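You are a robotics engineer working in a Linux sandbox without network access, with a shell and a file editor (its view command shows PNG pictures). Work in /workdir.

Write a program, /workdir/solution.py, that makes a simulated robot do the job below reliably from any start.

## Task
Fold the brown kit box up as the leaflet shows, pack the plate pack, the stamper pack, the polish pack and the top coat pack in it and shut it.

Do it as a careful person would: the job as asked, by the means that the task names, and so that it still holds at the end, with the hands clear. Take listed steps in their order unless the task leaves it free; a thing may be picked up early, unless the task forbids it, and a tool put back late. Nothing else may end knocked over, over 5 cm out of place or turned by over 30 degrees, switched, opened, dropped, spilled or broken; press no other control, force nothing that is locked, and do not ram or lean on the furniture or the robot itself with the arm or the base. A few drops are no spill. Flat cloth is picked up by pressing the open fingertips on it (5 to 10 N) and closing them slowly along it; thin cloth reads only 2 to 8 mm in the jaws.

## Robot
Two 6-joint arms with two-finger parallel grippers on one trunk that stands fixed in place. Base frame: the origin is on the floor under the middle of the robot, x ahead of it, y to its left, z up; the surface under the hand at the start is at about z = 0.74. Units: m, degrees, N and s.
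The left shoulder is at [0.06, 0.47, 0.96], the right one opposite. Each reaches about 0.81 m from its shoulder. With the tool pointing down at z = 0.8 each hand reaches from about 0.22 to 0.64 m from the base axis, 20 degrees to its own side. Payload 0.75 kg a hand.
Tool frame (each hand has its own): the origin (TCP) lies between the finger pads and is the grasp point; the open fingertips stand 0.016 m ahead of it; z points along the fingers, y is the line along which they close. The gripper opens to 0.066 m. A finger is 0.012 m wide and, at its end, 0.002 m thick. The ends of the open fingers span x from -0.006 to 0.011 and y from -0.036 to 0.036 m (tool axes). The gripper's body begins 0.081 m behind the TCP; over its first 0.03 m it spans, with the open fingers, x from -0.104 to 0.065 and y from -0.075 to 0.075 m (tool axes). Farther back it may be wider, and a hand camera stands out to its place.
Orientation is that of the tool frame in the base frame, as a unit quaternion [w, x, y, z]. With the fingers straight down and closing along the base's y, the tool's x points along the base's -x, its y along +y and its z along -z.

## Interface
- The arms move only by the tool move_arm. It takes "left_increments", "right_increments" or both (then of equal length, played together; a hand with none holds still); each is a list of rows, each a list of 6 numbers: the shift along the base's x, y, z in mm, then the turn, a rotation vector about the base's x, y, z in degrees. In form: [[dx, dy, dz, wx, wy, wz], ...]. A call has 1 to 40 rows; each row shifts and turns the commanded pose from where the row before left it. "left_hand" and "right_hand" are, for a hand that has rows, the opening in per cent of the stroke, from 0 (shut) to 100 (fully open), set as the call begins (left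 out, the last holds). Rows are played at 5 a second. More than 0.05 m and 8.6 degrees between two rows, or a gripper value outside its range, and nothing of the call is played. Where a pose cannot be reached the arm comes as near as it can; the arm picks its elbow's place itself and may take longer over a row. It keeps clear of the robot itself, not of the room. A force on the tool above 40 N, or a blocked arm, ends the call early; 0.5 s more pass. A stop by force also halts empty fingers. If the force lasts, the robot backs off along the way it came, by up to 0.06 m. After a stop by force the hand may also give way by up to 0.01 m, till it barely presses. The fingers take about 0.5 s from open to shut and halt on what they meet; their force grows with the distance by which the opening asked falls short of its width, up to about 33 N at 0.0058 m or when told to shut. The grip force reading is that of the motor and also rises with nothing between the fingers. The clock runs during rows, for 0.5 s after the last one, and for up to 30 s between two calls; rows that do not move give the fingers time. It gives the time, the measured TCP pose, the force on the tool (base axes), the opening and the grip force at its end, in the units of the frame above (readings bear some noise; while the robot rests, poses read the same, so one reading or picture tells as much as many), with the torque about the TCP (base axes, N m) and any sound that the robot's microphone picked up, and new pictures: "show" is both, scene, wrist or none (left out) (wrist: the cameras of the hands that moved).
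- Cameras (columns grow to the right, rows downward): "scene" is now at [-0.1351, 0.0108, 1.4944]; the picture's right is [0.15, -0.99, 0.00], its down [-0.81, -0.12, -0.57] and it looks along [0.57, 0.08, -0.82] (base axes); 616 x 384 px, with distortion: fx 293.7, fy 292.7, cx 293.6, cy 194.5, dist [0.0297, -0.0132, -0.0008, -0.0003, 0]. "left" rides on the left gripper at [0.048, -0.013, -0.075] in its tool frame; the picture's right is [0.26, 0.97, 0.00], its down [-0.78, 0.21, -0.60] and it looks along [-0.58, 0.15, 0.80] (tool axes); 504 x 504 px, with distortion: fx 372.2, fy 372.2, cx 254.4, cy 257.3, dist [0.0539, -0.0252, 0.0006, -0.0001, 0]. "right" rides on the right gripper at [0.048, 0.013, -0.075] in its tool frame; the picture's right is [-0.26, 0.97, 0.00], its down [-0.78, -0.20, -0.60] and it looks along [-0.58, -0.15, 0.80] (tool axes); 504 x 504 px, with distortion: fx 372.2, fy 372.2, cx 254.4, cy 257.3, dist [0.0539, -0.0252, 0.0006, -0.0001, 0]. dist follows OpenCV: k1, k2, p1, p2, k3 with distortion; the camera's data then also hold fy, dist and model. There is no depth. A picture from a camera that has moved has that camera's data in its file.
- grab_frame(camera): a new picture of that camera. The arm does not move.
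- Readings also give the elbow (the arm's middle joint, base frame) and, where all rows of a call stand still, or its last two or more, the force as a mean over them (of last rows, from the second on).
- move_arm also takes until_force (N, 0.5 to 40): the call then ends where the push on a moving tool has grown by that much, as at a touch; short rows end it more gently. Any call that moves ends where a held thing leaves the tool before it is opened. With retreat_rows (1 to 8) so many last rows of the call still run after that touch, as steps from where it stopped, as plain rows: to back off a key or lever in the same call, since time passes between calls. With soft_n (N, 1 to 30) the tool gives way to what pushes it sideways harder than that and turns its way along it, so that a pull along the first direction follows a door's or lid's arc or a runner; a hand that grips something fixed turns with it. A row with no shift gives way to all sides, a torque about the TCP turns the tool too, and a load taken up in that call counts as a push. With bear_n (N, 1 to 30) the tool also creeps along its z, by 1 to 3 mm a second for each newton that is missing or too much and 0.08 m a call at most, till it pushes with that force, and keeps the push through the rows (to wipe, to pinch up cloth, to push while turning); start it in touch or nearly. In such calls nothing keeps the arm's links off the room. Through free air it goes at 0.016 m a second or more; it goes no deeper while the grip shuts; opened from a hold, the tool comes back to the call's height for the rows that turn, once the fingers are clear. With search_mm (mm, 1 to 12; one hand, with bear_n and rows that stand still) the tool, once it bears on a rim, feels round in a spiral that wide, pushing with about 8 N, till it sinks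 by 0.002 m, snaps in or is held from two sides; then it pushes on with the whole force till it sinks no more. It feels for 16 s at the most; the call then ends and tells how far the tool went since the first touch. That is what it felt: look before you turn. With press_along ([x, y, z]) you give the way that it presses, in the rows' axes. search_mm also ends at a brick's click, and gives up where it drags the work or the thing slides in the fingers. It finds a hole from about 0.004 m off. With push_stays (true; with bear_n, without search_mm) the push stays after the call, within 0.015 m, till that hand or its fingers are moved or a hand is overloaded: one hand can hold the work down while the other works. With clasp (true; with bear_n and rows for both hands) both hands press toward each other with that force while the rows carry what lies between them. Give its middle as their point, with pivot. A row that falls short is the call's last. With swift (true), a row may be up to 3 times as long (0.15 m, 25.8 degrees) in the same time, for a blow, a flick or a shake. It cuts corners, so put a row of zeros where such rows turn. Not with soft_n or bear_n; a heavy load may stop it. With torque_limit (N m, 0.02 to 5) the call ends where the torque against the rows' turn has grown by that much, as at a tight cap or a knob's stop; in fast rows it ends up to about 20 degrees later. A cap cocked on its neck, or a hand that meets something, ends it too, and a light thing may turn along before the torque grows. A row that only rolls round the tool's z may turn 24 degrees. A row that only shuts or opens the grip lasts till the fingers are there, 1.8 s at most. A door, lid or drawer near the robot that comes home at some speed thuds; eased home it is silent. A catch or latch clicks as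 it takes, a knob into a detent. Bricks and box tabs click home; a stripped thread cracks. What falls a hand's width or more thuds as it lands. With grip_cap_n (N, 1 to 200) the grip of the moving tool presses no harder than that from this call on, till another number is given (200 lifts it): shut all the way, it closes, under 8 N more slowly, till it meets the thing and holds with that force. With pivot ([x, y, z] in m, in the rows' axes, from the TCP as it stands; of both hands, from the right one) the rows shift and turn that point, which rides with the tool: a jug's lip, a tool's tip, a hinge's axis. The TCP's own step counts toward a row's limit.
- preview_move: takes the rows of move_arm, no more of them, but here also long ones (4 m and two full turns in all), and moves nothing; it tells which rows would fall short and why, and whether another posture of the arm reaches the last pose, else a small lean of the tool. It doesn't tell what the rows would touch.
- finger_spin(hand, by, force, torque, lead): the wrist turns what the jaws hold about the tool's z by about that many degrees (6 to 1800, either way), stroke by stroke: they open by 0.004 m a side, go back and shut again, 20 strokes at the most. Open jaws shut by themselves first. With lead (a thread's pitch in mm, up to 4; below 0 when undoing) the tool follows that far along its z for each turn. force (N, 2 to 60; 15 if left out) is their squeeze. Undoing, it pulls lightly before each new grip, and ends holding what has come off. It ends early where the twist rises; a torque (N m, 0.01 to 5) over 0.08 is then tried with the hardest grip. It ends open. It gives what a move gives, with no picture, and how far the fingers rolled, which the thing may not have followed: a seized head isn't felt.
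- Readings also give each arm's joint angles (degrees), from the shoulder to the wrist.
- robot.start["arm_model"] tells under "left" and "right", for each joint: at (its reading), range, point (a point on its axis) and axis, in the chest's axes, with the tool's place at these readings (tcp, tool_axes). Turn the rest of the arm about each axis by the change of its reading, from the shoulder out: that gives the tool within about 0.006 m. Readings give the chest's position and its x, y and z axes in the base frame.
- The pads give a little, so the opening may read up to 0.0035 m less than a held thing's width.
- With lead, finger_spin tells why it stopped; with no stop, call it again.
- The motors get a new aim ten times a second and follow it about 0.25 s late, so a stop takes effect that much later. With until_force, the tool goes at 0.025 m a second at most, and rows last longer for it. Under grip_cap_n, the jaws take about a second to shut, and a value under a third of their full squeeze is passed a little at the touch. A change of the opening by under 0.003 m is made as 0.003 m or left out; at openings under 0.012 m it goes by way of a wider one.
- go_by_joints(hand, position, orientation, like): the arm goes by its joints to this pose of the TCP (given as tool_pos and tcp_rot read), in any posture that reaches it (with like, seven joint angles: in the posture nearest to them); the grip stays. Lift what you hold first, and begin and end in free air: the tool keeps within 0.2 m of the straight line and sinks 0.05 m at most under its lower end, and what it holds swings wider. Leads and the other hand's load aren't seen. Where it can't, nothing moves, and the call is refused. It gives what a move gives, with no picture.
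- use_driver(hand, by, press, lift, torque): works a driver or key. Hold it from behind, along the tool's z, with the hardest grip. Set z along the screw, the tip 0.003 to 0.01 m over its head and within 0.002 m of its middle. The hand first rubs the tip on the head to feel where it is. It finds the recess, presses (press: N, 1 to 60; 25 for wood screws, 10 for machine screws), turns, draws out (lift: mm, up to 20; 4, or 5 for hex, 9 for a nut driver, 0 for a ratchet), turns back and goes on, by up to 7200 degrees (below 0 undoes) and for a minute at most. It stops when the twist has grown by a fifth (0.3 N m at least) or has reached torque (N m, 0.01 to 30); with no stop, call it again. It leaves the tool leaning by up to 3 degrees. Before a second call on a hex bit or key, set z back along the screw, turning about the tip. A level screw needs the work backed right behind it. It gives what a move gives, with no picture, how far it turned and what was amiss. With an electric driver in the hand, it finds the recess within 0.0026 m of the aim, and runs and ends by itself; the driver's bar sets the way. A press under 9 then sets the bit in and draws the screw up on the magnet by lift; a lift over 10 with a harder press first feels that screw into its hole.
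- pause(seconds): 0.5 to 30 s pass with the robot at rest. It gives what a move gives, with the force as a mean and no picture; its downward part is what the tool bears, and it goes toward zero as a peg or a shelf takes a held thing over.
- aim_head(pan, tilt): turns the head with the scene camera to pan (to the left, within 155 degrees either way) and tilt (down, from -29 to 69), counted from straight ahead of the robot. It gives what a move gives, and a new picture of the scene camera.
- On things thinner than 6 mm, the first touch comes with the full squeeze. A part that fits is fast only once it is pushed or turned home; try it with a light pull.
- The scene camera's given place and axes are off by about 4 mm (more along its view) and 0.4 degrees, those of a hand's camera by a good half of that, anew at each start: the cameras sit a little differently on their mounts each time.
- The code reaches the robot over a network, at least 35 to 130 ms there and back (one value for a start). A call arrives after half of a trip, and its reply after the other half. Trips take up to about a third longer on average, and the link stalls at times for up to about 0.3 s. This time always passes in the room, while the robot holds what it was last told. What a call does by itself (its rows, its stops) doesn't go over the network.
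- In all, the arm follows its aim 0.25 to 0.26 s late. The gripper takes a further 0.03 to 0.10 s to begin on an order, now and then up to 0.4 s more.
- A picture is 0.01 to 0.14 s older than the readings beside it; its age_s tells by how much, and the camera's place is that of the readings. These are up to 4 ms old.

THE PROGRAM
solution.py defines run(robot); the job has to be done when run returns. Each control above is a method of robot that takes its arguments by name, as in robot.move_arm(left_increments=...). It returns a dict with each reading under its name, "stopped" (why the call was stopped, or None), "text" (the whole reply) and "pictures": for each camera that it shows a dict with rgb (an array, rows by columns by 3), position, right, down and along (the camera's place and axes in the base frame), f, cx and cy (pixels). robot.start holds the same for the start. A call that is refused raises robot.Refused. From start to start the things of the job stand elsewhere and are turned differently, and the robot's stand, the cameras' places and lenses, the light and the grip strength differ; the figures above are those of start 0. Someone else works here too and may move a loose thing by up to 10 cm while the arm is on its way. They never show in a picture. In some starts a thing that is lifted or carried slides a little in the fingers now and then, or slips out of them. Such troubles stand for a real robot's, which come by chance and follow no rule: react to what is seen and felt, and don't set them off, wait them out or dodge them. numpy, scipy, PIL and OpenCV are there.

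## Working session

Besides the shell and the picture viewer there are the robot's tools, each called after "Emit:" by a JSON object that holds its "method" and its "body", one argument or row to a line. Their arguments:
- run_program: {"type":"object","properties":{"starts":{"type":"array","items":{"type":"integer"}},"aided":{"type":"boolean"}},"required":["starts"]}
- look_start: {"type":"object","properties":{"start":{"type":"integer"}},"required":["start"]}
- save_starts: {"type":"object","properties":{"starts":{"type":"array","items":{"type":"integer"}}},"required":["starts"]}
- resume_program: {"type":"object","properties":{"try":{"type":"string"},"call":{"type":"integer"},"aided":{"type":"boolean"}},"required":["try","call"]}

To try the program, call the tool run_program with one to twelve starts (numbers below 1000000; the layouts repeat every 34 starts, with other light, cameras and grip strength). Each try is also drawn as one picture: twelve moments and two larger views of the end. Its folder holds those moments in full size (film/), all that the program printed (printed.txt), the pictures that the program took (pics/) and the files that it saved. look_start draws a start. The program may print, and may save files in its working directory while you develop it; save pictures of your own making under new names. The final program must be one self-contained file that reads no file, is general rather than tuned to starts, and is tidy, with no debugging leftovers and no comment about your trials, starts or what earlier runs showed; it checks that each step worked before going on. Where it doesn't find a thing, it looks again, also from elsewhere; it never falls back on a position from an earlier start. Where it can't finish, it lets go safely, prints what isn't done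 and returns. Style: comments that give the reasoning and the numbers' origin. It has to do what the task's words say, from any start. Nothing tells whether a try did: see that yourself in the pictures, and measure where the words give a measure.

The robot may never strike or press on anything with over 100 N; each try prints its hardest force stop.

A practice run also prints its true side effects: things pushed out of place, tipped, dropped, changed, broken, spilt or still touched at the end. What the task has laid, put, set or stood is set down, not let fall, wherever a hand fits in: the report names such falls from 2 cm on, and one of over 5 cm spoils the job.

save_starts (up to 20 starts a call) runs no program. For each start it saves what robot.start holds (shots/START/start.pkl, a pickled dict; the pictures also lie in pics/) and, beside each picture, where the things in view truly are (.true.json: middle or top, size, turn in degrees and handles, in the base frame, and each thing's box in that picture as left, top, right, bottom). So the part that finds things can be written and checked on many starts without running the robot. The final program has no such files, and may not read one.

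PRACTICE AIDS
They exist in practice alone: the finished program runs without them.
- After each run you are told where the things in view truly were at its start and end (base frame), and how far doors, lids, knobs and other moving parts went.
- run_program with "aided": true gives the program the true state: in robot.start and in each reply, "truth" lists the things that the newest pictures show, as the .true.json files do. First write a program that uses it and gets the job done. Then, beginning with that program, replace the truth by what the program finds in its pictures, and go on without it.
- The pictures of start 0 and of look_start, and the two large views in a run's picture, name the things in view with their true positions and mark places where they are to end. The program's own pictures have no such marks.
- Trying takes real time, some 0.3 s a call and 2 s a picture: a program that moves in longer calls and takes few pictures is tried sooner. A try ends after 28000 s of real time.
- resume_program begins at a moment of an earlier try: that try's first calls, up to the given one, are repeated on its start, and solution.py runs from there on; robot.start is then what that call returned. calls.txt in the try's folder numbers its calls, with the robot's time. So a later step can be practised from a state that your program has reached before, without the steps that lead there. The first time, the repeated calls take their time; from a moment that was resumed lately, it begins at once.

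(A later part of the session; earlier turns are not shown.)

```bash
cd /workdir && cat src/1kin.py src/2mot.py src/3box.py
```

```text
import copy
import re
from functools import partial

import cv2
import numpy as np
from scipy.linalg import block_diag
from scipy.ndimage import map_coordinates
from scipy.optimize import least_squares
from scipy.spatial import ConvexHull
from scipy.spatial.transform import Rotation

rad, deg, norm = np.radians, np.degrees, np.linalg.norm
U, V, Z = np.eye(3)
TABLE = 0.74
SIDE = {'left': 1.0, 'right': -1.0}


def turn(vector):
    return Rotation.from_rotvec(vector).as_matrix()


def turn_between(start, end):
    return Rotation.from_matrix(end @ start.T).as_rotvec()


def unit(vector):
    return np.asarray(vector, float) / norm(vector)


def frame(along, camera_side):
    """Tool axes with the fingers along one direction and the camera toward another."""
    z = unit(along)
    x = unit(camera_side - z * (camera_side @ z))
    return np.c_[x, np.cross(z, x), z]


# ---------------------------------------------------------------- arm geometry
# Link lengths and joint ranges are those of robot.start['arm_model'].
UPPER_ARM = np.array([0.05955, 0, 0.3])
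FOREARM, WRIST_TO_TCP = 0.3, 0.1998
LINK_TO_TOOL = turn(V * np.pi / 2)
# The joints' ranges less a margin, which also keeps off the stretched elbow
# and the straight wrist, where the robot's own solver would leave our path.
LOWEST, HIGHEST = rad([-170, -100, 24, -170, 10, -172]), rad([170, 68, 175, 170, 124, 172])


def shoulder(side):
    return np.array([0.06, 0.47 * side, 0.96])


def chain(side, q):
    """TCP place and axes, and each joint's place and axis."""
    waist = turn(Z * -side * q[0])
    upper = waist @ turn(V * q[1])
    fore = upper @ turn(V * (q[2] - np.pi / 2))
    rolled = fore @ turn(U * -side * q[3])
    bent = rolled @ turn(V * q[4])
    top = shoulder(side)
    elbow = top + upper @ UPPER_ARM
    wrist = elbow + fore[:, 0] * FOREARM
    axes = [-side * Z, waist[:, 1], waist[:, 1], -side * fore[:, 0], rolled[:, 1], -side * bent[:, 0]]
    return (wrist + bent[:, 0] * WRIST_TO_TCP, bent @ turn(U * -side * q[5]) @ LINK_TO_TOOL,
            np.array([top, top, elbow, wrist, wrist, wrist]), np.array(axes))


def forward(side, q):
    return chain(side, q)[:2]


def jacobian(side, q, spot=np.zeros(3)):
    """Turn (rows 0-2) and shift (rows 3-5) of a spot on the tool for each joint."""
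    place, axes, points, lines = chain(side, q)
    return np.vstack([lines.T, np.cross(lines, place + axes @ spot - points).T])


def inverse(side, place, axes):
    """Joint angles with the elbow up and the wrist bent down; None if out of reach."""
    to_wrist = place - axes[:, 2] * WRIST_TO_TCP - shoulder(side)
    span, upper = norm(to_wrist), norm(UPPER_ARM)
    if not 0.1 < span < upper + FOREARM:
        return None
    crank = np.arctan2(UPPER_ARM[0], UPPER_ARM[2])
    heading = np.arctan2(to_wrist[1], to_wrist[0])
    lean = (np.arctan2(norm(to_wrist[:2]), to_wrist[2]) - crank
            - np.arccos((upper ** 2 + span ** 2 - FOREARM ** 2) / (2 * upper * span)))
    bend = np.pi + crank - np.arccos((upper ** 2 + FOREARM ** 2 - span ** 2) / (2 * upper * FOREARM))
    rest = (turn(Z * heading) @ turn(V * (lean + bend - np.pi / 2))).T @ axes @ LINK_TO_TOOL.T
    return np.array([-side * heading, lean, bend, -side * np.arctan2(rest[1, 0], -rest[2, 0]),
                     np.arccos(np.clip(rest[0, 0], -1, 1)), -side * np.arctan2(rest[0, 1], rest[0, 2])])


# ---------------------------------------------------------------- motion
# The joints are springs (N m/rad, from torque readings against deflection)
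# with a dead band of friction, and they hang below their command.
STIFFNESS = np.array([43, 265, 227, 10.4, 37.1, 10.4])
STROKE = 0.066
FINGERTIP = np.array([0.0025, 0, 0.016])
ROW_TIME, ROW_SHIFT, ROW_TURN, ROWS_A_CALL = 0.2, 0.048, rad(8.4), 40


class Stuck(Exception):
    """The job cannot go on."""


class Hand:
    """One arm. Its joints truly stand at their readings plus `offset`."""

    def __init__(self, name, reply):
        self.name, self.side = name, SIDE[name]
        self.offset = np.zeros(6)
        self.shift = np.zeros(3)        # of the arm's base
        self.mount = np.zeros(3)        # of its camera, in tool axes
        self.sag = np.zeros(6)          # what the joints hang by beyond `hanging`
        self.heading = np.zeros(6)      # which side of its dead band each joint is on
        self.push, self.give = np.zeros(3), np.zeros(6)
        self.spot = FINGERTIP           # the point of the tool that paths are given for
        self.read(reply)
        self.goal = self.q.copy()
        self.order = self.q - self.hanging(self.q)
        # At the start the command stands a centimetre above the tool, straight down.
        self.command = (np.array(reply[name + '_tool_pos']) + 0.01 * Z, frame(-Z, -U))

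    def read(self, reply):
        """The joint readings are rounded; the finer tool pose sharpens them."""
        rounded = rad(np.delete(reply[self.name + '_joint angles'], 2))
        axes = Rotation.from_quat(np.roll(reply[self.name + '_tcp_rot'], -1)).as_matrix()
        place, seen = forward(self.side, rounded)
        noise = np.repeat([0.002, 0.0001], 3)
        error = np.r_[turn_between(seen, axes), reply[self.name + '_tool_pos'] - place] / noise
        slope = jacobian(self.side, rounded) / noise[:, None]
        self.q = rounded + np.linalg.solve(slope.T @ slope + np.eye(6) / 0.0006 ** 2, slope.T @ error)
        self.gap = reply[self.name + '_finger_gap']
        self.force, self.torque = np.array([reply[self.name + '_contact_force'], reply[self.name + '_wrist_torque']])

    def reach(self, q):
        return norm((chain(self.side, q)[2][3] - shoulder(self.side))[:2])

    def hanging(self, q):
        """Sag and friction are fits of the readings against the commands, by how far out the wrist stands."""
        return self.sag + rad([0, 3.2 * self.reach(q) - 0.1, 0.85 - 1.2 * self.reach(q), 0, 0, 0])

    def dead_band(self, q):
        return rad([0.2, 0.14 + 1.3 * self.reach(q), 0.55, 0, 0, 0])

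    def pose(self, q=None):
        place, axes = forward(self.side, (self.q if q is None else q) + self.offset)
        return place + self.shift + axes @ self.spot, axes

    def joints_for(self, place, axes):
        q = inverse(self.side, place - self.shift - axes @ self.spot, axes)
        if q is None:
            return None
        # Near the end of its range the wrist's roll may fall some degrees short, which does no harm.
        allowed = np.clip(q - self.offset, LOWEST, HIGHEST)
        return allowed if np.all(np.abs(allowed + self.offset - q) < rad([0.1] * 5 + [8])) else None

    def give_way(self, waist=False):
        """Let the soft joints stay as they are bent, so that across the fingers the spot exerts just the push."""
        bent = self.q - self.goal
        self.give = np.array([bent[0] if waist else self.give[0], 0, 0, bent[3], bent[4], 0])

    def command_for(self, q, push):
        """The pose to order so that the joints come to q and the spot exerts `push`."""
        self.heading = np.clip(self.heading + (q - self.goal) / rad(0.08), -1, 1)
        self.goal = q
        load = jacobian(self.side, q + self.offset, self.spot)[3:].T @ push / STIFFNESS
        self.order = q + self.dead_band(q) * self.heading - self.hanging(q) + load + self.give
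        return forward(self.side, self.order)


def rows_between(start, end, shift, angle):
    return max(1, int(np.ceil(max(norm(end[0] - start[0]) / shift, norm(turn_between(start[1], end[1])) / angle))))


def between(start, end, share):
    return start[0] + (end[0] - start[0]) * share, turn(turn_between(start[1], end[1]) * share) @ start[1]


class Rig:
    """Both arms, moved along paths of true poses."""

    def __init__(self, robot):
        self.robot = robot
        self.hands = {name: Hand(name, robot.start) for name in SIDE}
        self.laden = False      # whether a hand carries a pack
        self.calls = 0  #D

    def take(self, reply):
        self.calls += 1  #D
        self.reply = reply
        for hand in self.hands.values():
            hand.read(reply)
        log_reply(self, reply)  #D
        return reply

    def picture(self, camera):
        self.calls += 1  #D
        reply = self.robot.grab_frame(camera=camera)
        log_truth(reply)  #D
        return reply['pictures'][camera]

    def wait(self, seconds):
        while seconds > 0:
            self.take(self.robot.pause(seconds=float(np.clip(seconds, 0.5, 30))))
            seconds -= 30

    def send(self, orders, options):
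        """Turn commanded poses into rows and play them."""
        while orders:
            rows = {hand.name + '_increments': [] for hand in orders[0]}
            for order in orders[:ROWS_A_CALL]:
                for hand, aim in order.items():
                    rows[hand.name + '_increments'].append(list(np.r_[(aim[0] - hand.command[0]) * 1000,
                                                                      deg(turn_between(hand.command[1], aim[1]))]))
                    hand.command = aim
            reply, done = self.take(self.robot.move_arm(**rows, **options)), ROWS_A_CALL
            stopped = reply['stopped'] or ('out of reach' if 'out of reach' in reply['text'] else '')
            if 'left the tool' in stopped and not self.laden:
                # Card that lay against both fingers counts as held, and may well leave one of them.
                done = int(re.search(r'row (\d+)', stopped).group(1))
                aims = {hand: orders[done - 1].get(hand, hand.command) for hand in self.hands.values()}
                self.rebase()
                self.send([{hand: between(hand.command, aim, share) for hand, aim in aims.items()} for share in (0.5, 1)], {})
            elif stopped:
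                self.rebase()
                for hand in self.hands.values():
                    hand.goal, hand.push = hand.q.copy(), np.zeros(3)
                raise Stuck('the arm fell short (%s)' % stopped)
            orders = orders[done:]

    def rebase(self):
        """After a stop the robot has changed both arms' commands; this sets them outright to where they stand."""
        def stops(hand):
            hand.command = place, axes = forward(hand.side, hand.q - hand.hanging(hand.q))
            return self.take(self.robot.go_by_joints(hand=hand.name, like=list(self.reply[hand.name + '_joint angles']), position=list(place),
                                                     orientation=list(np.roll(Rotation.from_matrix(axes).as_quat(), 1))))['stopped']

        for _ in range(3):
            if not any([stops(hand) for hand in self.hands.values()]):
                break

    def play(self, tracks, push=None, opening=None, rest=1, free=True, ramp=3, **options):
        """Play one list of joint angles for each hand, all of one length."""
        before = {hand: (hand.goal, hand.push) for hand in tracks}
        for hand in tracks:
            hand.push = np.array((push or {}).get(hand, np.zeros(3)), float)
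            hand.give = hand.give * hand.push.any()
        count, orders = len(next(iter(tracks.values()))), [{hand: hand.command for hand in tracks}]
        for i in range(count):
            share, last = min(1, (i + 1) / min(count, ramp)), orders[-1]
            aims = {hand: hand.command_for(track[i], before[hand][1] * (1 - share) + hand.push * share)
                    for hand, track in tracks.items()}
            parts = max(rows_between(last[hand], aim, ROW_SHIFT, ROW_TURN) for hand, aim in aims.items())
            orders += [{hand: between(last[hand], aim, (k + 1) / parts) for hand, aim in aims.items()}
                       for k in range(parts)]
        for hand, gap in (opening or {}).items():
            options[hand.name + '_hand'] = float(np.clip(100 * gap / STROKE, 0, 100))
        self.send(orders[1:] + orders[-1:] * rest, options)
        if free:
            for hand in tracks:
                if hand.pose()[0][2] - hand.pose(hand.goal)[0][2] > 0.012:
                    hand.goal = hand.q.copy()
                    raise Stuck('something is in the way of the %s hand' % hand.name)
                moved = np.ptp([before[hand][0], *tracks[hand]], axis=0) > hand.dead_band(hand.q) * 0.7
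                # In a stretched arm the misses of shoulder and elbow nearly cancel, so they are only learnt together.
                moved[1:3] |= moved[1:3].any() and hand.q[2] < rad(70)
                hand.sag = hand.sag + 0.6 * moved * (hand.q - hand.goal)

    def move(self, paths, speed=0.1, spin=35, **options):
        """Straight lines through each hand's list of poses, the hands in step."""
        last = {hand: hand.pose(hand.goal) for hand in paths}
        tracks = {hand: [] for hand in paths}
        for i in range(max(map(len, paths.values()))):
            aims = {hand: path[min(i, len(path) - 1)] for hand, path in paths.items()}
            count = max(rows_between(last[hand], aim, speed * ROW_TIME, rad(spin) * ROW_TIME)
                        for hand, aim in aims.items())
            for hand, aim in aims.items():
                tracks[hand] += [hand.joints_for(*between(last[hand], aim, (k + 1) / count)) for k in range(count)]
                if any(q is None for q in tracks[hand]):
                    raise Stuck('the %s hand cannot reach %s' % (hand.name, aim[0].round(3)))
            last = aims
        self.play(tracks, **options)

    def swing(self, aims, **options):
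        """Through free air by the joints, which cannot run into a joint's stop."""
        ends = {hand: hand.joints_for(*aim) for hand, aim in aims.items()}
        for hand, end in ends.items():
            if end is None:
                raise Stuck('the %s hand cannot reach %s' % (hand.name, aims[hand][0].round(3)))
        count = max(max(rows_between(hand.pose(hand.goal), aims[hand], 0.035, rad(7)),
                        int(np.abs(end - hand.goal).max() / rad(7.5))) for hand, end in ends.items())
        self.play({hand: np.linspace(hand.goal, end, count + 1)[1:] for hand, end in ends.items()}, **options)

    def settle(self, hand, pose, within=0.002, **options):
        """Go to a pose in free air. The joints' friction lets a miss be mended only by coming again."""
        self.move({hand: [pose]}, **options)
        for _ in range(2):
            if norm(hand.pose()[0] - pose[0]) > within:
                self.move({hand: [(pose[0] + 0.008 * Z, pose[1]), pose]}, speed=0.03)

# ---------------------------------------------------------------- the box
# The box's own frame, in mm: u toward the side that is far from the robot, v toward
# the lid, z up, from the middle of the base. It is mirrored with the layout, so
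# one set of moves serves whichever way the lid points.
CARD = 1.5


def both_halves(half):
    return half + [(-u, v) for u, v in reversed(half)]


# name: (parent, a point on the crease, direction from the crease out, outline when flat)
PANELS = {
    'base': (None, (0, 0), U, both_halves([(91, -94.6), (91, 94.6)])),
    'front': ('base', (0, -94.6), -V, both_halves([(93, -94.6), (93, -146.7)])),
    'top': ('front', (0, -146.7), -V, both_halves([(89.3, -146.7), (89.3, -151.4)])),
    'inner': ('top', (0, -151.4), -V, both_halves([(89.3, -151.4), (86.3, -201)])),
    'back': ('base', (0, 94.6), V, both_halves([(91, 94.6), (91, 146.7)])),
    'lid': ('back', (0, 146.7), V, both_halves([(87.5, 146.7), (87.5, 328.7)])),
    'flap': ('lid', (0, 328.7), V, both_halves([(85, 328.7), (72, 373)])),
}
for _end, _sign in (('far', 1), ('near', -1)):
    for _name, _parent, _crease, _out, _outline in (
            ('side', 'base', (91, 0), U, [(91, -92.1), (143.2, -92.1), (143.2, 92.1), (91, 92.1)]),
            ('front ear', _end + ' side', (117, -92.1), -V,
             [(93.5, -92.1), (93.5, -151), (132, -151), (141.7, -131), (141.7, -92.1)]),
            ('back ear', _end + ' side', (117, 92.1), V,
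             [(93.5, 92.1), (93.5, 148), (132, 148), (141.7, 129), (141.7, 92.1)]),
            ('wing', 'lid', (87.5, 240), U,
             [(87.5, 151.5), (103, 157), (117, 173), (130, 200), (130, 308), (87.5, 325.4)])):
        PANELS[_end + ' ' + _name] = (_parent, (_sign * _crease[0], _crease[1]), _out * [_sign, 1, 1],
                                      [(_sign * u, v) for u, v in _outline])


def fold(out, angle):
    """The turn that lifts the direction `out` toward z by an angle in degrees."""
    return (np.eye(3) + np.sin(rad(angle)) * (np.outer(Z, out) - np.outer(out, Z))
            + (np.cos(rad(angle)) - 1) * (np.outer(out, out) + np.outer(Z, Z)))


class Box:
    def __init__(self, x, y, yaw, mirror):
        """yaw turns the robot's x into u; mirror is +1 with the lid to the left."""
        self.x, self.y, self.yaw, self.mirror = x, y, yaw, mirror
        self.angle = {name: 0.0 for name in PANELS if name != 'base'}

    @property
    def axes(self):
        return turn(Z * self.yaw) * [1, self.mirror, 1]

    def world(self, point):
        return np.asarray(point) / 1000 @ self.axes.T + [self.x, self.y, TABLE]

    def local(self, place):
        return (place - [self.x, self.y, TABLE]) @ self.axes * 1000

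    def pose(self, point, along, camera_side):
        return self.world(point), frame(self.axes @ along, self.axes @ camera_side)

    def placing(self, name, angles=None):
        """Matrix and shift that carry a panel from its flat place to where it is now."""
        parent, crease, out, _ = PANELS[name]
        if parent is None:
            return np.eye(3), np.zeros(3)
        matrix, shift = self.placing(parent, angles)
        own = fold(out, (angles or {}).get(name, self.angle[name]))
        crease = np.r_[crease, CARD / 2]
        return matrix @ own, shift + matrix @ (crease - own @ crease)

    def on(self, name, flat, angles=None):
        matrix, shift = self.placing(name, angles)
        return np.asarray(flat) @ matrix.T + shift


def carried_by(name):
    """A panel and all that hang on it."""
    return [name] + [panel for child in PANELS if PANELS[child][0] == name for panel in carried_by(child)]
```

```bash
cd /workdir && cat src/4see.py src/8truth.py
```

```text
# ---------------------------------------------------------------- seeing
CARD_WARMTH = 0.41      # log(red / blue) of the card less that of the table, in any light


class View:
    """A picture, and the camera's place and axes as far as they are known."""

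    def __init__(self, picture):
        self.place = np.array(picture['position'])
        self.axes = np.array([picture[key] for key in ('right', 'down', 'along')]).T
        self.focal, self.centre = np.array([picture['f'], picture['fy']]), np.array([picture['cx'], picture['cy']])
        self.lens = np.array(picture['dist'], float)
        self.rgb = cv2.GaussianBlur(picture['rgb'].astype(np.float32), (0, 0), 0.8) + 3
        self.level = self.rgb.mean(axis=2)
        self.warmth = np.log(self.rgb[..., 0] / self.rgb[..., 2])

    def nudged(self, error, pivot):
        """The same picture from a camera turned about a pivot and shifted."""
        other, matrix = copy.copy(self), turn(error[:3])
        other.place, other.axes = pivot + matrix @ (self.place - pivot) + error[3:], matrix @ self.axes
        return other

    def project(self, places):
        seen = (places - self.place) @ self.axes
        x, y = np.moveaxis(np.clip(seen[..., :2] / np.maximum(seen[..., 2:], 0.005), -1.3, 1.3), -1, 0)
        k1, k2, p1, p2, _ = self.lens
        r2 = x * x + y * y
        scale = 1 + k1 * r2 + k2 * r2 * r2
        return self.centre + self.focal * np.stack([x * scale + 2 * p1 * x * y + p2 * (r2 + 2 * x * x),
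                                                    y * scale + 2 * p2 * x * y + p1 * (r2 + 2 * y * y)], -1)

    def rays(self, pixels):
        flat = cv2.undistortPoints(((pixels - self.centre) / self.focal).reshape(-1, 1, 2), np.eye(3), self.lens)
        return np.c_[flat[:, 0], np.ones(len(flat))] @ self.axes.T

    def inside(self, pixels, margin=2):
        return np.all((pixels > margin) & (pixels < np.array(self.level.shape[::-1]) - 1 - margin), axis=-1)


def sample(image, pixels):
    return map_coordinates(image, [pixels[..., 1], pixels[..., 0]], order=1, mode='nearest')


def rim_of(outline, step=4.0):
    """Points along a convex outline, each with its edge's direction and outward normal."""
    corners = np.c_[outline, np.zeros(len(outline))]
    rows = []
    for start, end in zip(corners, np.roll(corners, -1, axis=0)):
        count, along = int(norm(end - start) / step), unit(end - start)
        out = np.cross(along, Z) * np.sign(np.cross(along, Z) @ (start - corners.mean(axis=0)))
        rows += [(start + (end - start) * (k + 0.5) / count, along, out) for k in range(count)]
    return np.array(rows)


RIMS = {name: rim_of(panel[3]) for name, panel in PANELS.items()}
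HULLS = {name: ConvexHull(panel[3]).equations for name, panel in PANELS.items()}


def meets(box, origin, rays, names=PANELS, margin=0.0):
    """For each ray, how many of its lengths off it first meets one of the panels."""
    origin, rays = box.local(origin), rays @ box.axes * 1000
    first = np.full(len(rays), np.inf)
    for name in names:
        matrix, shift = box.placing(name)
        start, way = (origin - shift) @ matrix, rays @ matrix
        far = (CARD / 2 - start[2]) / (way[:, 2] + 1e-12)
        flat = start[:2] + way[:, :2] * far[:, None]
        hit = (far > 0) & np.all(flat @ HULLS[name][:, :2].T + HULLS[name][:, 2] < margin, axis=1)
        first = np.where(hit, np.minimum(first, far), first)
    return first


def silhouette(box, view, skip=()):
    """The rim points that stand against the table: {panel: flat points}, and their normals in the picture."""
    points, normals, beyond = {}, [], []
    for name in PANELS:
        matrix, shift = box.placing(name)
        rim = RIMS[name] @ matrix.T
        sight = rim[:, 0] + shift - box.local(view.place)
        across = np.cross(sight, rim[:, 1])
        across *= (np.sign(np.sum(across * rim[:, 2], axis=1)) / norm(across, axis=1))[:, None]
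        # Of the card's two faces, the one whose edge lies farther out makes the outline.
        flat = RIMS[name][:, 0] + np.outer(across @ matrix[:, 2] > 0, Z * CARD)
        places = flat @ matrix.T + shift
        pixels = view.project(box.world(places))
        along = view.project(box.world(places + rim[:, 1])) - pixels
        normal = along[:, ::-1] * [1, -1] / (norm(along, axis=1)[:, None] + 1e-9)
        normal *= np.sign(np.sum(normal * (view.project(box.world(places + across)) - pixels), axis=1))[:, None]
        keep = view.inside(pixels) & (name not in skip)
        points[name] = flat[keep]
        normals.append(normal[keep])
        beyond.append((places + across * norm(sight, axis=1)[:, None] * 4 / view.focal[0])[keep])
    free = np.isinf(meets(box, view.place, box.world(np.vstack(beyond)) - view.place, margin=1.5))
    parts = np.split(free, np.cumsum([len(part) for part in points.values()]))
    return {name: flat[part] for (name, flat), part in zip(points.items(), parts)}, np.vstack(normals)[free]


def card_edges(view, pixels, normals, reach):
    """How far along each normal card gives way to table, and whether it does."""
    steps = np.arange(-reach - 4, reach + 4.1, 0.5)
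    lines = pixels[:, None] + steps[:, None] * normals[:, None]
    warmth, level = sample(view.warmth, lines), sample(view.level, lines)
    drop = warmth[:, 2:-10] - warmth[:, 10:-2]
    # The table is half as bright again as the card; the black arms are far darker than either.
    ratio = level[:, 12:] / level[:, :-12]
    slope = (warmth[:, 4:-8] - warmth[:, 8:-4]) * ((drop > 0.45 * CARD_WARMTH) & (ratio > 0.8) & (ratio < 3.2)
                                                   & view.inside(lines[:, 6:-6]))
    steps = steps[6:-6]
    best = np.argmax(slope * (1 - 0.4 * np.abs(steps) / reach), axis=1)
    near = slope * (np.abs(steps - steps[best][:, None]) < 1.6)
    found = (near.max(axis=1, initial=0) > 0) & (np.abs(steps[best]) < reach)
    return (near ** 2 @ steps) / (np.sum(near ** 2, axis=1) + 1e-9), found


class Fit:
    """Lays the model's outline on a picture by moving the camera, the box and its creases.

    `doubt` is the covariance of the camera's turn and shift and of the box's x, y and yaw;
    `creases` gives the deviation in degrees of those creases that may have moved.
    """

    def __init__(self, view, box, doubt, creases, reach, skip=()):
        prior = block_diag(doubt, np.diag(np.square(list(creases.values()), dtype=float)))
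        root = np.linalg.cholesky(prior)

        def state(x):
            values, moved = root @ x, copy.deepcopy(box)
            moved.x, moved.y, moved.yaw = np.array([box.x, box.y, box.yaw]) + values[6:9]
            for name, change in zip(creases, values[9:]):
                moved.angle[name] += change
            return view.nudged(values[:6], view.place), moved

        def outline(x, points):
            seen, moved = state(x)
            return seen.project(moved.world(np.vstack([moved.on(name, flat) for name, flat in points.items()])))

        x, weight = np.zeros(len(prior)), np.eye(len(prior))
        self.count, self.share = 0, 0.0
        for span in [r for r in (60, 60, 40, 40, 28, 20, 14, 9, 6) if r <= reach] + [4, 3, 3]:
            points, normals = silhouette(state(x)[1], state(x)[0], skip)
            pixels = outline(x, points)
            misses, found = card_edges(view, pixels, normals, span)
            if found.sum() < 8:
                self.count = 0
                break
            slope = np.stack([np.sum((outline(x + 1e-4 * step, points) - pixels) * normals, axis=1)[found] / 1e-4
                              for step in np.eye(len(x))], axis=1)
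            change, noise = np.zeros(len(x)), max(0.7, span / 6)
            for _ in range(8):
                left = misses[found] - slope @ change
                # Neighbouring points share their errors, so six count as one.
                trust = 1 / (noise ** 2 + left ** 2) / 6
                weight = slope.T @ (slope * trust[:, None]) + np.eye(len(x))
                change = np.linalg.solve(weight, slope.T @ (trust * misses[found]) - x)
            x = x + change
            self.count, self.share = int(np.sum(np.abs(left) < 1.5)), np.sum(np.abs(left) < 1.5) / len(found)
        self.view, self.box = state(x)
        self.change, self.strain = (root @ x)[:9], norm(x)
        self.doubt = (root @ np.linalg.inv(weight) @ root.T)[:9, :9]


class Survey:
    """Where the box, the cameras and the arms truly are, with one covariance for all.

    The state holds the box's x, y and yaw, the scene camera's turn and shift, and for each
    arm its joint offsets, the shift of its base and that of its camera on the mount.
    """
    BOX, SCENE, ARM = slice(0, 3), slice(3, 9), {'left': slice(9, 21), 'right': slice(21, 33)}

    def __init__(self, rig, box):
        self.rig, self.box = rig, box
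        self.scene = np.zeros(6)
        arm = np.r_[rad([0.8, 0.8, 0.8, 3, 3, 3]), [0.012] * 3, 0.0015, 0.0015, 0.003]
        self.doubt = np.diag(np.r_[0.01, 0.01, 0.05, [rad(0.45)] * 3, [0.004] * 3, arm, arm] ** 2)

    def loosen(self, shift, yaw):
        """The box may have moved by so many mm and degrees."""
        self.doubt[self.BOX, self.BOX] += np.diag([shift / 1000, shift / 1000, rad(yaw)]) ** 2

    def view(self, camera, picture):
        """The picture from the camera's true place, and how that place hangs on the state."""
        view, slope = View(picture), np.zeros((9, len(self.doubt)))
        slope[6:, self.BOX] = np.eye(3)
        if camera == 'scene':
            slope[:6, self.SCENE] = np.eye(6)
            return view.nudged(self.scene, view.place), slope
        hand = self.rig.hands[camera]
        (read, read_axes), (place, axes) = forward(hand.side, hand.q), forward(hand.side, hand.q + hand.offset)
        slope[:6, self.ARM[camera]] = np.c_[jacobian(hand.side, hand.q + hand.offset, (view.place - read) @ read_axes),
                                            np.vstack([np.zeros((3, 6)), np.c_[np.eye(3), axes]])]
        error = np.r_[turn_between(read_axes, axes), place + hand.shift + axes @ hand.mount - read]
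        return view.nudged(error, read), slope

    def learn(self, slope, prior, change, posterior):
        gain = self.doubt @ slope.T @ np.linalg.inv(prior)
        self.doubt = self.doubt + gain @ (posterior - prior) @ gain.T
        step = gain @ change
        self.box.x, self.box.y, self.box.yaw = np.array([self.box.x, self.box.y, self.box.yaw]) + step[self.BOX]
        self.scene = self.scene + step[self.SCENE]
        for name, hand in self.rig.hands.items():
            offset, shift, mount = np.split(step[self.ARM[name]], [6, 9])
            hand.offset, hand.shift, hand.mount = hand.offset + offset, hand.shift + shift, hand.mount + mount

    def see(self, camera, picture, creases=None, reach=14, skip=()):
        """Refine the state from a picture; None if the box isn't where it was expected."""
        view, slope = self.view(camera, picture)
        own = [rad(0.03)] * 3 + [0.0003] * 3 if camera == 'scene' else [rad(0.25)] * 3 + [0.0008] * 3
        prior = slope @ self.doubt @ slope.T + np.diag(np.r_[own, 1e-5, 1e-5, 1e-5] ** 2)
        folded = {name: 3.0 for name, angle in self.box.angle.items() if angle > 2 and name not in skip}
        fit = Fit(view, self.box, prior, {**folded, **(creases or {})}, reach, skip)
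        log_fit(self, camera, fit)  #D
        if fit.count < 30 or fit.strain > 7:
            return None
        self.learn(slope, prior, fit.change, fit.doubt)
        self.box.angle.update({name: fit.box.angle[name] for name in creases or ()})
        return fit

    def touched(self, hand, height):
        """The fingertip rests on something so many mm above the table."""
        place, axes = hand.pose()
        slope = np.zeros((1, len(self.doubt)))
        slope[0, self.ARM[hand.name]] = np.r_[jacobian(hand.side, hand.q + hand.offset, hand.spot)[5], Z, 0, 0, 0]
        miss = TABLE + height / 1000 + 0.005 * abs(axes[2, 0]) - place[2]
        prior = slope @ self.doubt @ slope.T
        share = prior / (prior + 0.001 ** 2)
        if abs(miss) < 3 * np.sqrt(prior[0, 0]) + 0.003:
            self.learn(slope, prior, share[0] * miss, prior * (1 - share))


def table_grid(step):
    """Places on the table's plane, in rows along x and columns along y."""
    x, y = np.meshgrid(np.arange(0.1, 0.85, step), np.arange(-0.75, 0.75, step), indexing='ij')
    return np.stack([x, y, np.full_like(x, TABLE)], axis=-1)


def table_colour(view, places=None):
    """A camera's white: the table is the brightest thing that there is much of, at these places or in the whole picture."""
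    colours = view.rgb.reshape(-1, 3)
    if places is not None:
        pixels = view.project(places)
        colours = view.rgb[tuple(pixels[view.inside(pixels)].astype(int).T[::-1])]
    level = colours.sum(axis=1)
    return np.median(colours[level > np.percentile(level, 70)], axis=0)


def cardness(view, white):
    """+1 on card, -1 on the table, 0 on what hides them."""
    tint = np.log(view.rgb / white)
    warmth, green = tint[..., 0] - tint[..., 2], tint[..., 1] - (tint[..., 0] + tint[..., 2]) / 2
    lit = view.level > 0.3 * white.mean()
    card = lit & (np.abs(warmth - 1.1 * CARD_WARMTH) < 0.22) & (np.abs(green) < 0.12)
    table = (view.level > 0.5 * white.mean()) & (np.abs(warmth) < 0.18) & (np.abs(green) < 0.08)
    return card.astype(np.float32) - table


def search(view, white, box, yaws, edge=0.0, bonus=0.0):
    """Where the box, folded as it is, best matches the scene picture: score, card covered, x, y, yaw.

    The floor this side of the table's `edge` is as brown as the card, and is left out. A bonus
    for the box's last known place keeps an arm that hides part of it from misleading the search.
    """
    step, half = 0.004, 100
    grid = table_grid(step)
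    pixels = view.project(grid)
    seen = np.pad(sample(cardness(view, white), pixels) * view.inside(pixels) * (grid[..., 0] > edge), half)
    best = (-np.inf,)
    for yaw in yaws:
        trial, shape = copy.copy(box), np.zeros((2 * half + 1,) * 2, np.float32)
        trial.yaw = yaw
        for name, panel in PANELS.items():
            sight = trial.world(trial.on(name, np.c_[panel[3], np.zeros(len(panel[3]))])) - view.place
            shadow = view.place + sight * (TABLE - view.place[2]) / sight[:, 2:]
            cv2.fillPoly(shape, [np.round((shadow[:, 1::-1] - [box.y, box.x]) / step + half).astype(np.int32)], 1)
        # Card inside the outline and table in a band round it both count for a match.
        banded = shape - 2 * (cv2.dilate(shape, np.ones((9, 9))) - shape)
        score = cv2.matchTemplate(seen, banded, cv2.TM_CCORR) / np.abs(banded).sum()
        score += bonus * (np.hypot(norm(grid[..., :2] - [box.x, box.y], axis=-1), 0.15 * (yaw - box.yaw)) < 0.012)
        at = np.unravel_index(score.argmax(), score.shape)
        covered = np.sum(shape * seen[at[0]:at[0] + len(shape), at[1]:at[1] + len(shape)])
        best = max(best, (score[at], covered, *grid[at][:2], yaw))
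    return best


# The packs: length, width and height in mm, and the hue of their print in degrees.
PACKS = {'plate': ((125, 55, 18), 303), 'stamper': ((60, 32, 26), 212),
         'polish': ((70, 28, 26), 163), 'top coat': ((70, 28, 26), 0)}


def pack_corners(name, x, y, yaw, lift, pitch=0.0, roll=0.0):
    """The corners of a pack whose middle is `lift` higher than if it lay on the table."""
    half = np.array(PACKS[name][0]) / 2000
    corners = half * [(a, b, c) for a in (-1, 1) for b in (-1, 1) for c in (-1, 1)]
    return corners @ Rotation.from_euler('ZYX', [yaw, pitch, roll]).as_matrix().T + [x, y, TABLE + half[2] + lift]


def patch_place(view, pixels):
    """Where a patch's middle lies at half a pack's height, and how far that is along the camera's axis."""
    ray = view.rays(pixels.mean(axis=0))[0]
    far = (TABLE + 0.012 - view.place[2]) / ray[2]
    return (view.place + ray * far)[:2], far


def pack_pixels(view, white, name):
    """The largest patch of the pack's hue that lies over the table."""
    red, green, blue = np.moveaxis(np.log(view.rgb / white), -1, 0)
    colour = (red - green + 1.155j * ((red + green) / 2 - blue)) * np.exp(-1j * rad(PACKS[name][1]))
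    strength = np.abs(colour) * (np.abs(np.angle(colour)) < rad(24)) * (view.level > 0.16 * white.mean())
    # Glare pales the print, so the limit follows the strongest colour nearby.
    mask = strength > np.clip(0.5 * cv2.dilate(strength.astype(np.float32), np.ones((7, 7))), 0.12, 0.3)
    mask = cv2.morphologyEx(mask.astype(np.uint8), cv2.MORPH_OPEN, np.ones((2, 2)))
    # The white lettering splits the patch, so pieces a few pixels apart count as one.
    labels = cv2.connectedComponents(cv2.dilate(mask, np.ones((7, 7))))[1]
    best = np.zeros((0, 2))
    for label in np.flatnonzero(np.bincount(labels[(mask > 0) & (strength > 0.3)]) > 12):
        pixels = np.argwhere((labels == label) & (mask > 0))[:, ::-1] - 0.5
        (x, y), far = patch_place(view, pixels)
        if far > 0 and 0.15 < x < 0.85 and abs(y) < 0.75 and len(pixels) > len(best):
            best = pixels
    return best


def find_pack(view, white, name):
    """The x, y, yaw and lift at which the pack's outline matches its patch to a few mm, or None."""
    pixels = pack_pixels(view, white, name)
    if len(pixels) < 25:
        return None
    ways = np.array([np.cos(rad(np.arange(0, 360, 10))), np.sin(rad(np.arange(0, 360, 10)))])
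    extent = (pixels @ ways).max(axis=0)
    middle, far = patch_place(view, pixels)

    def lying(x, y, yaw, hidden):
        """Shade or a wall may hide a share of its sides, from the foot up."""
        corners = pack_corners(name, x, y, yaw, 0)
        corners[::2] += np.clip(hidden, 0, 1) * (corners[1::2] - corners[::2])
        return corners

    def best_of(corners, guesses, scales):
        """Blur makes the patch a little larger or smaller all round; the first unknown is by how much."""
        def misses(state):
            return np.r_[(view.project(corners(*state[1:])) @ ways).max(axis=0) + state[0] - extent, 3 * state[0]]

        best = min((least_squares(misses, [0, *guess], x_scale=[1, *scales]) for guess in guesses), key=lambda fit: fit.cost)
        return best.x[1:], 1000 * far / view.focal[0] * np.sqrt(np.mean(best.fun ** 2))

    near = far < 0.5
    flat, misfit = best_of(lying, [(*middle, yaw, 0.3) for yaw in rad([0, 60, 120])], (0.002, 0.002, 0.1, 0.2))
    if near:
        # One that has slipped from the fingers may lie on another or lean on a wall, which only a hand's camera can tell.
        raised, raised_misfit = best_of(partial(pack_corners, name), [(*flat[:3], 0.015, pitch, 0) for pitch in rad([-25, 0, 25])],
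                                        (0.002, 0.002, 0.1, 0.002, 0.1, 0.1))
        log_pack(name, far, flat, misfit, raised, raised_misfit)  #D
        if raised_misfit < min(1.5, 0.6 * misfit) and 0.009 < raised[3] < 0.06:
            return raised[:4]
    if not near and misfit > 2.8: log_pack(name, far, flat, misfit, flat, 0)  #D
    return np.r_[flat[:3], 0] if misfit < (2.5 if near else 3.5) else None


import pickle, builtins, time
np.set_printoptions(precision=1,suppress=True,linewidth=200)
def print(*a): builtins.print(*a,file=open("out.txt","a"))
TRUE={}
def log_reply(rig,r):
    pickle.dump([(n,h.q,h.order,h.goal,h.heading,h.push,r[n+'_contact_force'],r[n+'_wrist_torque'],h.hanging(h.q)-h.sag) for n,h in rig.hands.items()],open('joints.pkl','ab'))
    builtins.print(rig.calls,round(r['clock'],1),*[f"{n[0]} {(h.pose()[0]*1000).round(1)} g{((h.pose(h.goal)[0]-h.pose()[0])*1000).round(1)} p{h.push.round(1)} f{felt(h).round(1)} F{r[n+'_contact_force']} gap{h.gap*1000:.1f} {r[n+'_finger_force']}" for n,h in rig.hands.items()],file=open('trace.txt','a'))
    for l in r['text'].split('\n'):
        if l and not l.startswith(('clock','left_','right_','chest','head pan','stops so far','left joints allow','right joints allow')): print('   ',rig.calls,l[:160])
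    log_truth(r)
def log_truth(r):
    if r.get('truth'): TRUE.update({t['name'].replace('brown kit box ',''):t for t in r['truth']}); TRUE['seen']={t['name'].replace('brown kit box ','') for t in r['truth']}
def tname(box,n):
    a,b=('right','left') if box.mirror>0 else ('left','right')
    return {'front':'front wall','top':'wall top','inner':'inner wall','back':'back wall','flap':'lid flap'}.get(n,n.replace('far',a).replace('near',b).replace('wing','lid wing'))
def true_angle(box,n): return TRUE.get(tname(box,n),{}).get('now',0)
def short(n): return ''.join(w[0] for w in n.split()) if ' ' in n else n
def log_fit(s,camera,fit):
    if fit.count<30 or fit.strain>4.5: print('   ',s.rig.calls,'fit',camera,fit.count,round(fit.share,2),'strain',round(fit.strain,1))
LAST={}
def note(job,tag):
    box=job.box; b=TRUE.get('brown kit box'); o=''
    if b: o=f"{b['centre'][0]*1000:.0f} {b['centre'][1]*1000:.0f} {(b['yaw']+90)%180-90:.0f}"+(f" t{b['tilt']}" if b['tilt'] else '')
    print(job.rig.calls,*([f"{job.rig.reply['clock']:.0f}s"] if 'SAVE' in tag else []),tag,' '.join(f"{short(n)}={a:.0f}"+(f"/{true_angle(box,n):.0f}" if b and abs(a-true_angle(box,n))>.5 else '')+('' if tname(box,n) in TRUE.get('seen',()) or not b else '?') for n,a in box.angle.items() if max(abs(a-LAST.get(n,(0,0))[0]),abs(true_angle(box,n)-LAST.get(n,(0,0))[1]))>(.7 if n=='front' else 1.5) and not LAST.update({n:(a,true_angle(box,n))})),*([] if LAST.get('o')==(o:=f'| {box.x*1000:.0f} {box.y*1000:.0f} {deg(box.yaw):.0f} / '+o) else [o])); LAST['o']=o
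def save(job,tag):
    job.rig.picture('scene'); job.rig.wait(.5); note(job,'SAVE '+tag); r=job.rig.robot; rep=job.rig.reply; job.rig.robot=job.rig.reply=None
    def plain(o):
        if isinstance(o,Hand): return ('H',o.name)
        return o
    d=dict(job={k:v for k,v in job.__dict__.items() if k not in('rig','box','survey','F','L')},box=job.box.__dict__,calls=job.rig.calls,hands={n:h.__dict__ for n,h in job.rig.hands.items()},survey={k:v for k,v in job.survey.__dict__.items() if k not in('rig','box')},true=TRUE)
    pickle.dump(d,open(tag+'.pkl','wb')); job.rig.robot,job.rig.reply=r,rep
def load(robot,blob):
    import base64,zlib
    d=pickle.loads(zlib.decompress(base64.b64decode(blob))); job=Job.__new__(Job); job.shapes=[{}]; job.__dict__.update(d['job']); TRUE.update(d['true'])
    job.rig=Rig(robot); job.rig.reply=robot.start; job.rig.calls=d['calls']; job.box=Box(0,0,0,1); job.box.__dict__.update(d['box'])
    for n,h in d['hands'].items(): job.rig.hands[n].__dict__.update(h)
    job.survey=Survey(job.rig,job.box); job.survey.__dict__.update(d['survey'])
    job.F,job.L=(job.rig.hands[n] for n in (('left','right') if job.box.mirror<0 else ('right','left')))
    return job

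PRY=[]
def note_pry(job,hand,at,inward,end=False):
    t=(hand.pose()[0]-at(0,0,8)[0])*1000@job.box.axes
    PRY.append(f'{t@inward:.1f},{t[2]:.1f}')
    if end: builtins.print(job.rig.calls,'pry',' '.join(PRY[:-1] or PRY),file=open('pry.txt','a')); PRY.clear()
def tag(t): pass

def felt(h):
    J=jacobian(h.side,h.q+h.offset,h.spot)[3:,3:5].T
    return np.linalg.lstsq(J,(STIFFNESS*(h.order+h.hanging(h.q)-h.q))[3:5],rcond=None)[0]
def peek(job,t):
    if job.box: job.rig.picture('scene'); note(job,t)
def true_pack(job,name):
    t=TRUE.get(name+' pack'); b=TRUE.get('brown kit box')
    if not t: return ''
    return f"{(np.array(t['centre'])-b['centre'])*1000} yaw {t['yaw']:.0f} t{t['tilt']}"
def log_pack(name,far,s,mis,r,rmis):
    t=TRUE.get(name+' pack'); r=np.r_[0,r,0,0,0]; s=np.r_[0,s]
    builtins.print(LAST['at'],name,'far %.2f mis %.1f'%(far,mis),(s[1:3]*1000).round(),'| lift %.0f'%(r[4]*1000),deg(r[5:7]).round(),'mis %.1f'%rmis,(r[1:3]*1000).round(),*(['|',(np.array(t['centre'])*1000).round(),'t',t['tilt']] if t else []),file=open('packs.txt','a'))
def note_pack(job,camera,name,found):
    t=TRUE.get(name+' pack')
    if found is None: print('   ',job.rig.calls,camera,name,'none')
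    elif found[1]>(2.8 if camera=='scene' else 1): print('   ',job.rig.calls,camera,name,found[0][:2]*1000,round(deg(found[0][2])),'mis %.1f'%found[1],*([np.r_[(found[0][:2]-t['centre'][:2])*1000,(deg(found[0][2])-t['yaw']+90)%180-90]] if t else []))
def dump(job,name,view):
    v=copy.copy(view); v.rgb=v.rgb.astype(np.uint8); v.level=v.warmth=None
    pickle.dump((name,v.__dict__,job.box.__dict__,{n:true_angle(job.box,n) for n in job.box.angle},job.white),open('dump.pkl','ab'))
```

```bash
cd /workdir && cat t5.py | head -70; cat sub.py; cat e.sh; cat t30.py
```

```text
from dry import *
for edge in (.19,.32):
  for mirror in (-1,):
    job=make(edge,mirror,.42,.05)
    try:
        for n in 'straighten far_side near_side front_ears front_wall back_ears back_wall near_wing far_wing flap'.split():
            tag(n); getattr(job,n)()
        tag('mid'); job.hold_floor((max(0.36, job.edge + 0.085), 0.0)); job.park(job.F,job.L)
        tag('sweep')
        job.spot_pack=lambda *a:None
        try: job.locate('plate')
        except Stuck as e: print(e) if 'sight' not in str(e) else 0
        tag('shut'); job.shut()
    except Stuck as e: print(TAG,e)
    report()
def sub(f,a,b,n=1):
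    f='/workdir/src/'+f; s=open(f).read(); assert s.count(a)>=1,(f,a); assert n==0 or s.count(a)==1,('many',f,a); open(f,'w').write(s.replace(a,b))
# sh e.sh : troubles and step times of the newest batch
for d in $(find runs -mindepth 1 -maxdepth 1 -newer solution.py | sort); do echo "== $d $(grep SAVE $d/out.txt | awk '{printf "%s:%s ",substr($4,1,1) substr($4,index($4,"_")+1,1),$2}')"; grep -E -B${1:-0} 'STUCK|Stopped|moved\?|limit' $d/out.txt | cut -c1-150; grep -v '^$' $d/printed.txt | tail -3 | cut -c1-200; done
# holds on the wall top: tip height at landing, lowest while held, slide along y (outward +)
import glob,re,sys,numpy as np
for d in sorted(sum((glob.glob('runs/'+a+'*') for a in sys.argv[1:]),[])):
    ev={'l':[],'r':[]}; cur={'l':[],'r':[]}
    for l in open(d+'/trace.txt'):
        for h,p,g,pu in re.findall(r'([lr]) \[([^\]]*)\] g\[([^\]]*)\] p\[([^\]]*)\]',l):
            p,g,pu=(np.array(x.split(),float) for x in(p,g,pu))
            if pu[2]<-5 and (cur[h] or 786<p[2]<800 and abs(p[1])>60 and abs(p[1])<170 and 340<p[0]<430): cur[h].append((int(l.split()[0]),p,g))
            else:
                if len(cur[h])>8: ev[h].append(cur[h])
                cur[h]=[]
    o=d[5:]
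    for h in 'lr':
        for e in ev[h]:
            s=1 if h=='l' else -1; z=np.array([x[1][2] for x in e])-740; gy=np.array([-s*x[2][1] for x in e])
            o+=' | %d%s z%.0f..%.0f out %.0f,%.0f'%(e[0][0],h,z[0],z.min(),gy[0],gy[:12].max())
    print(o)
```

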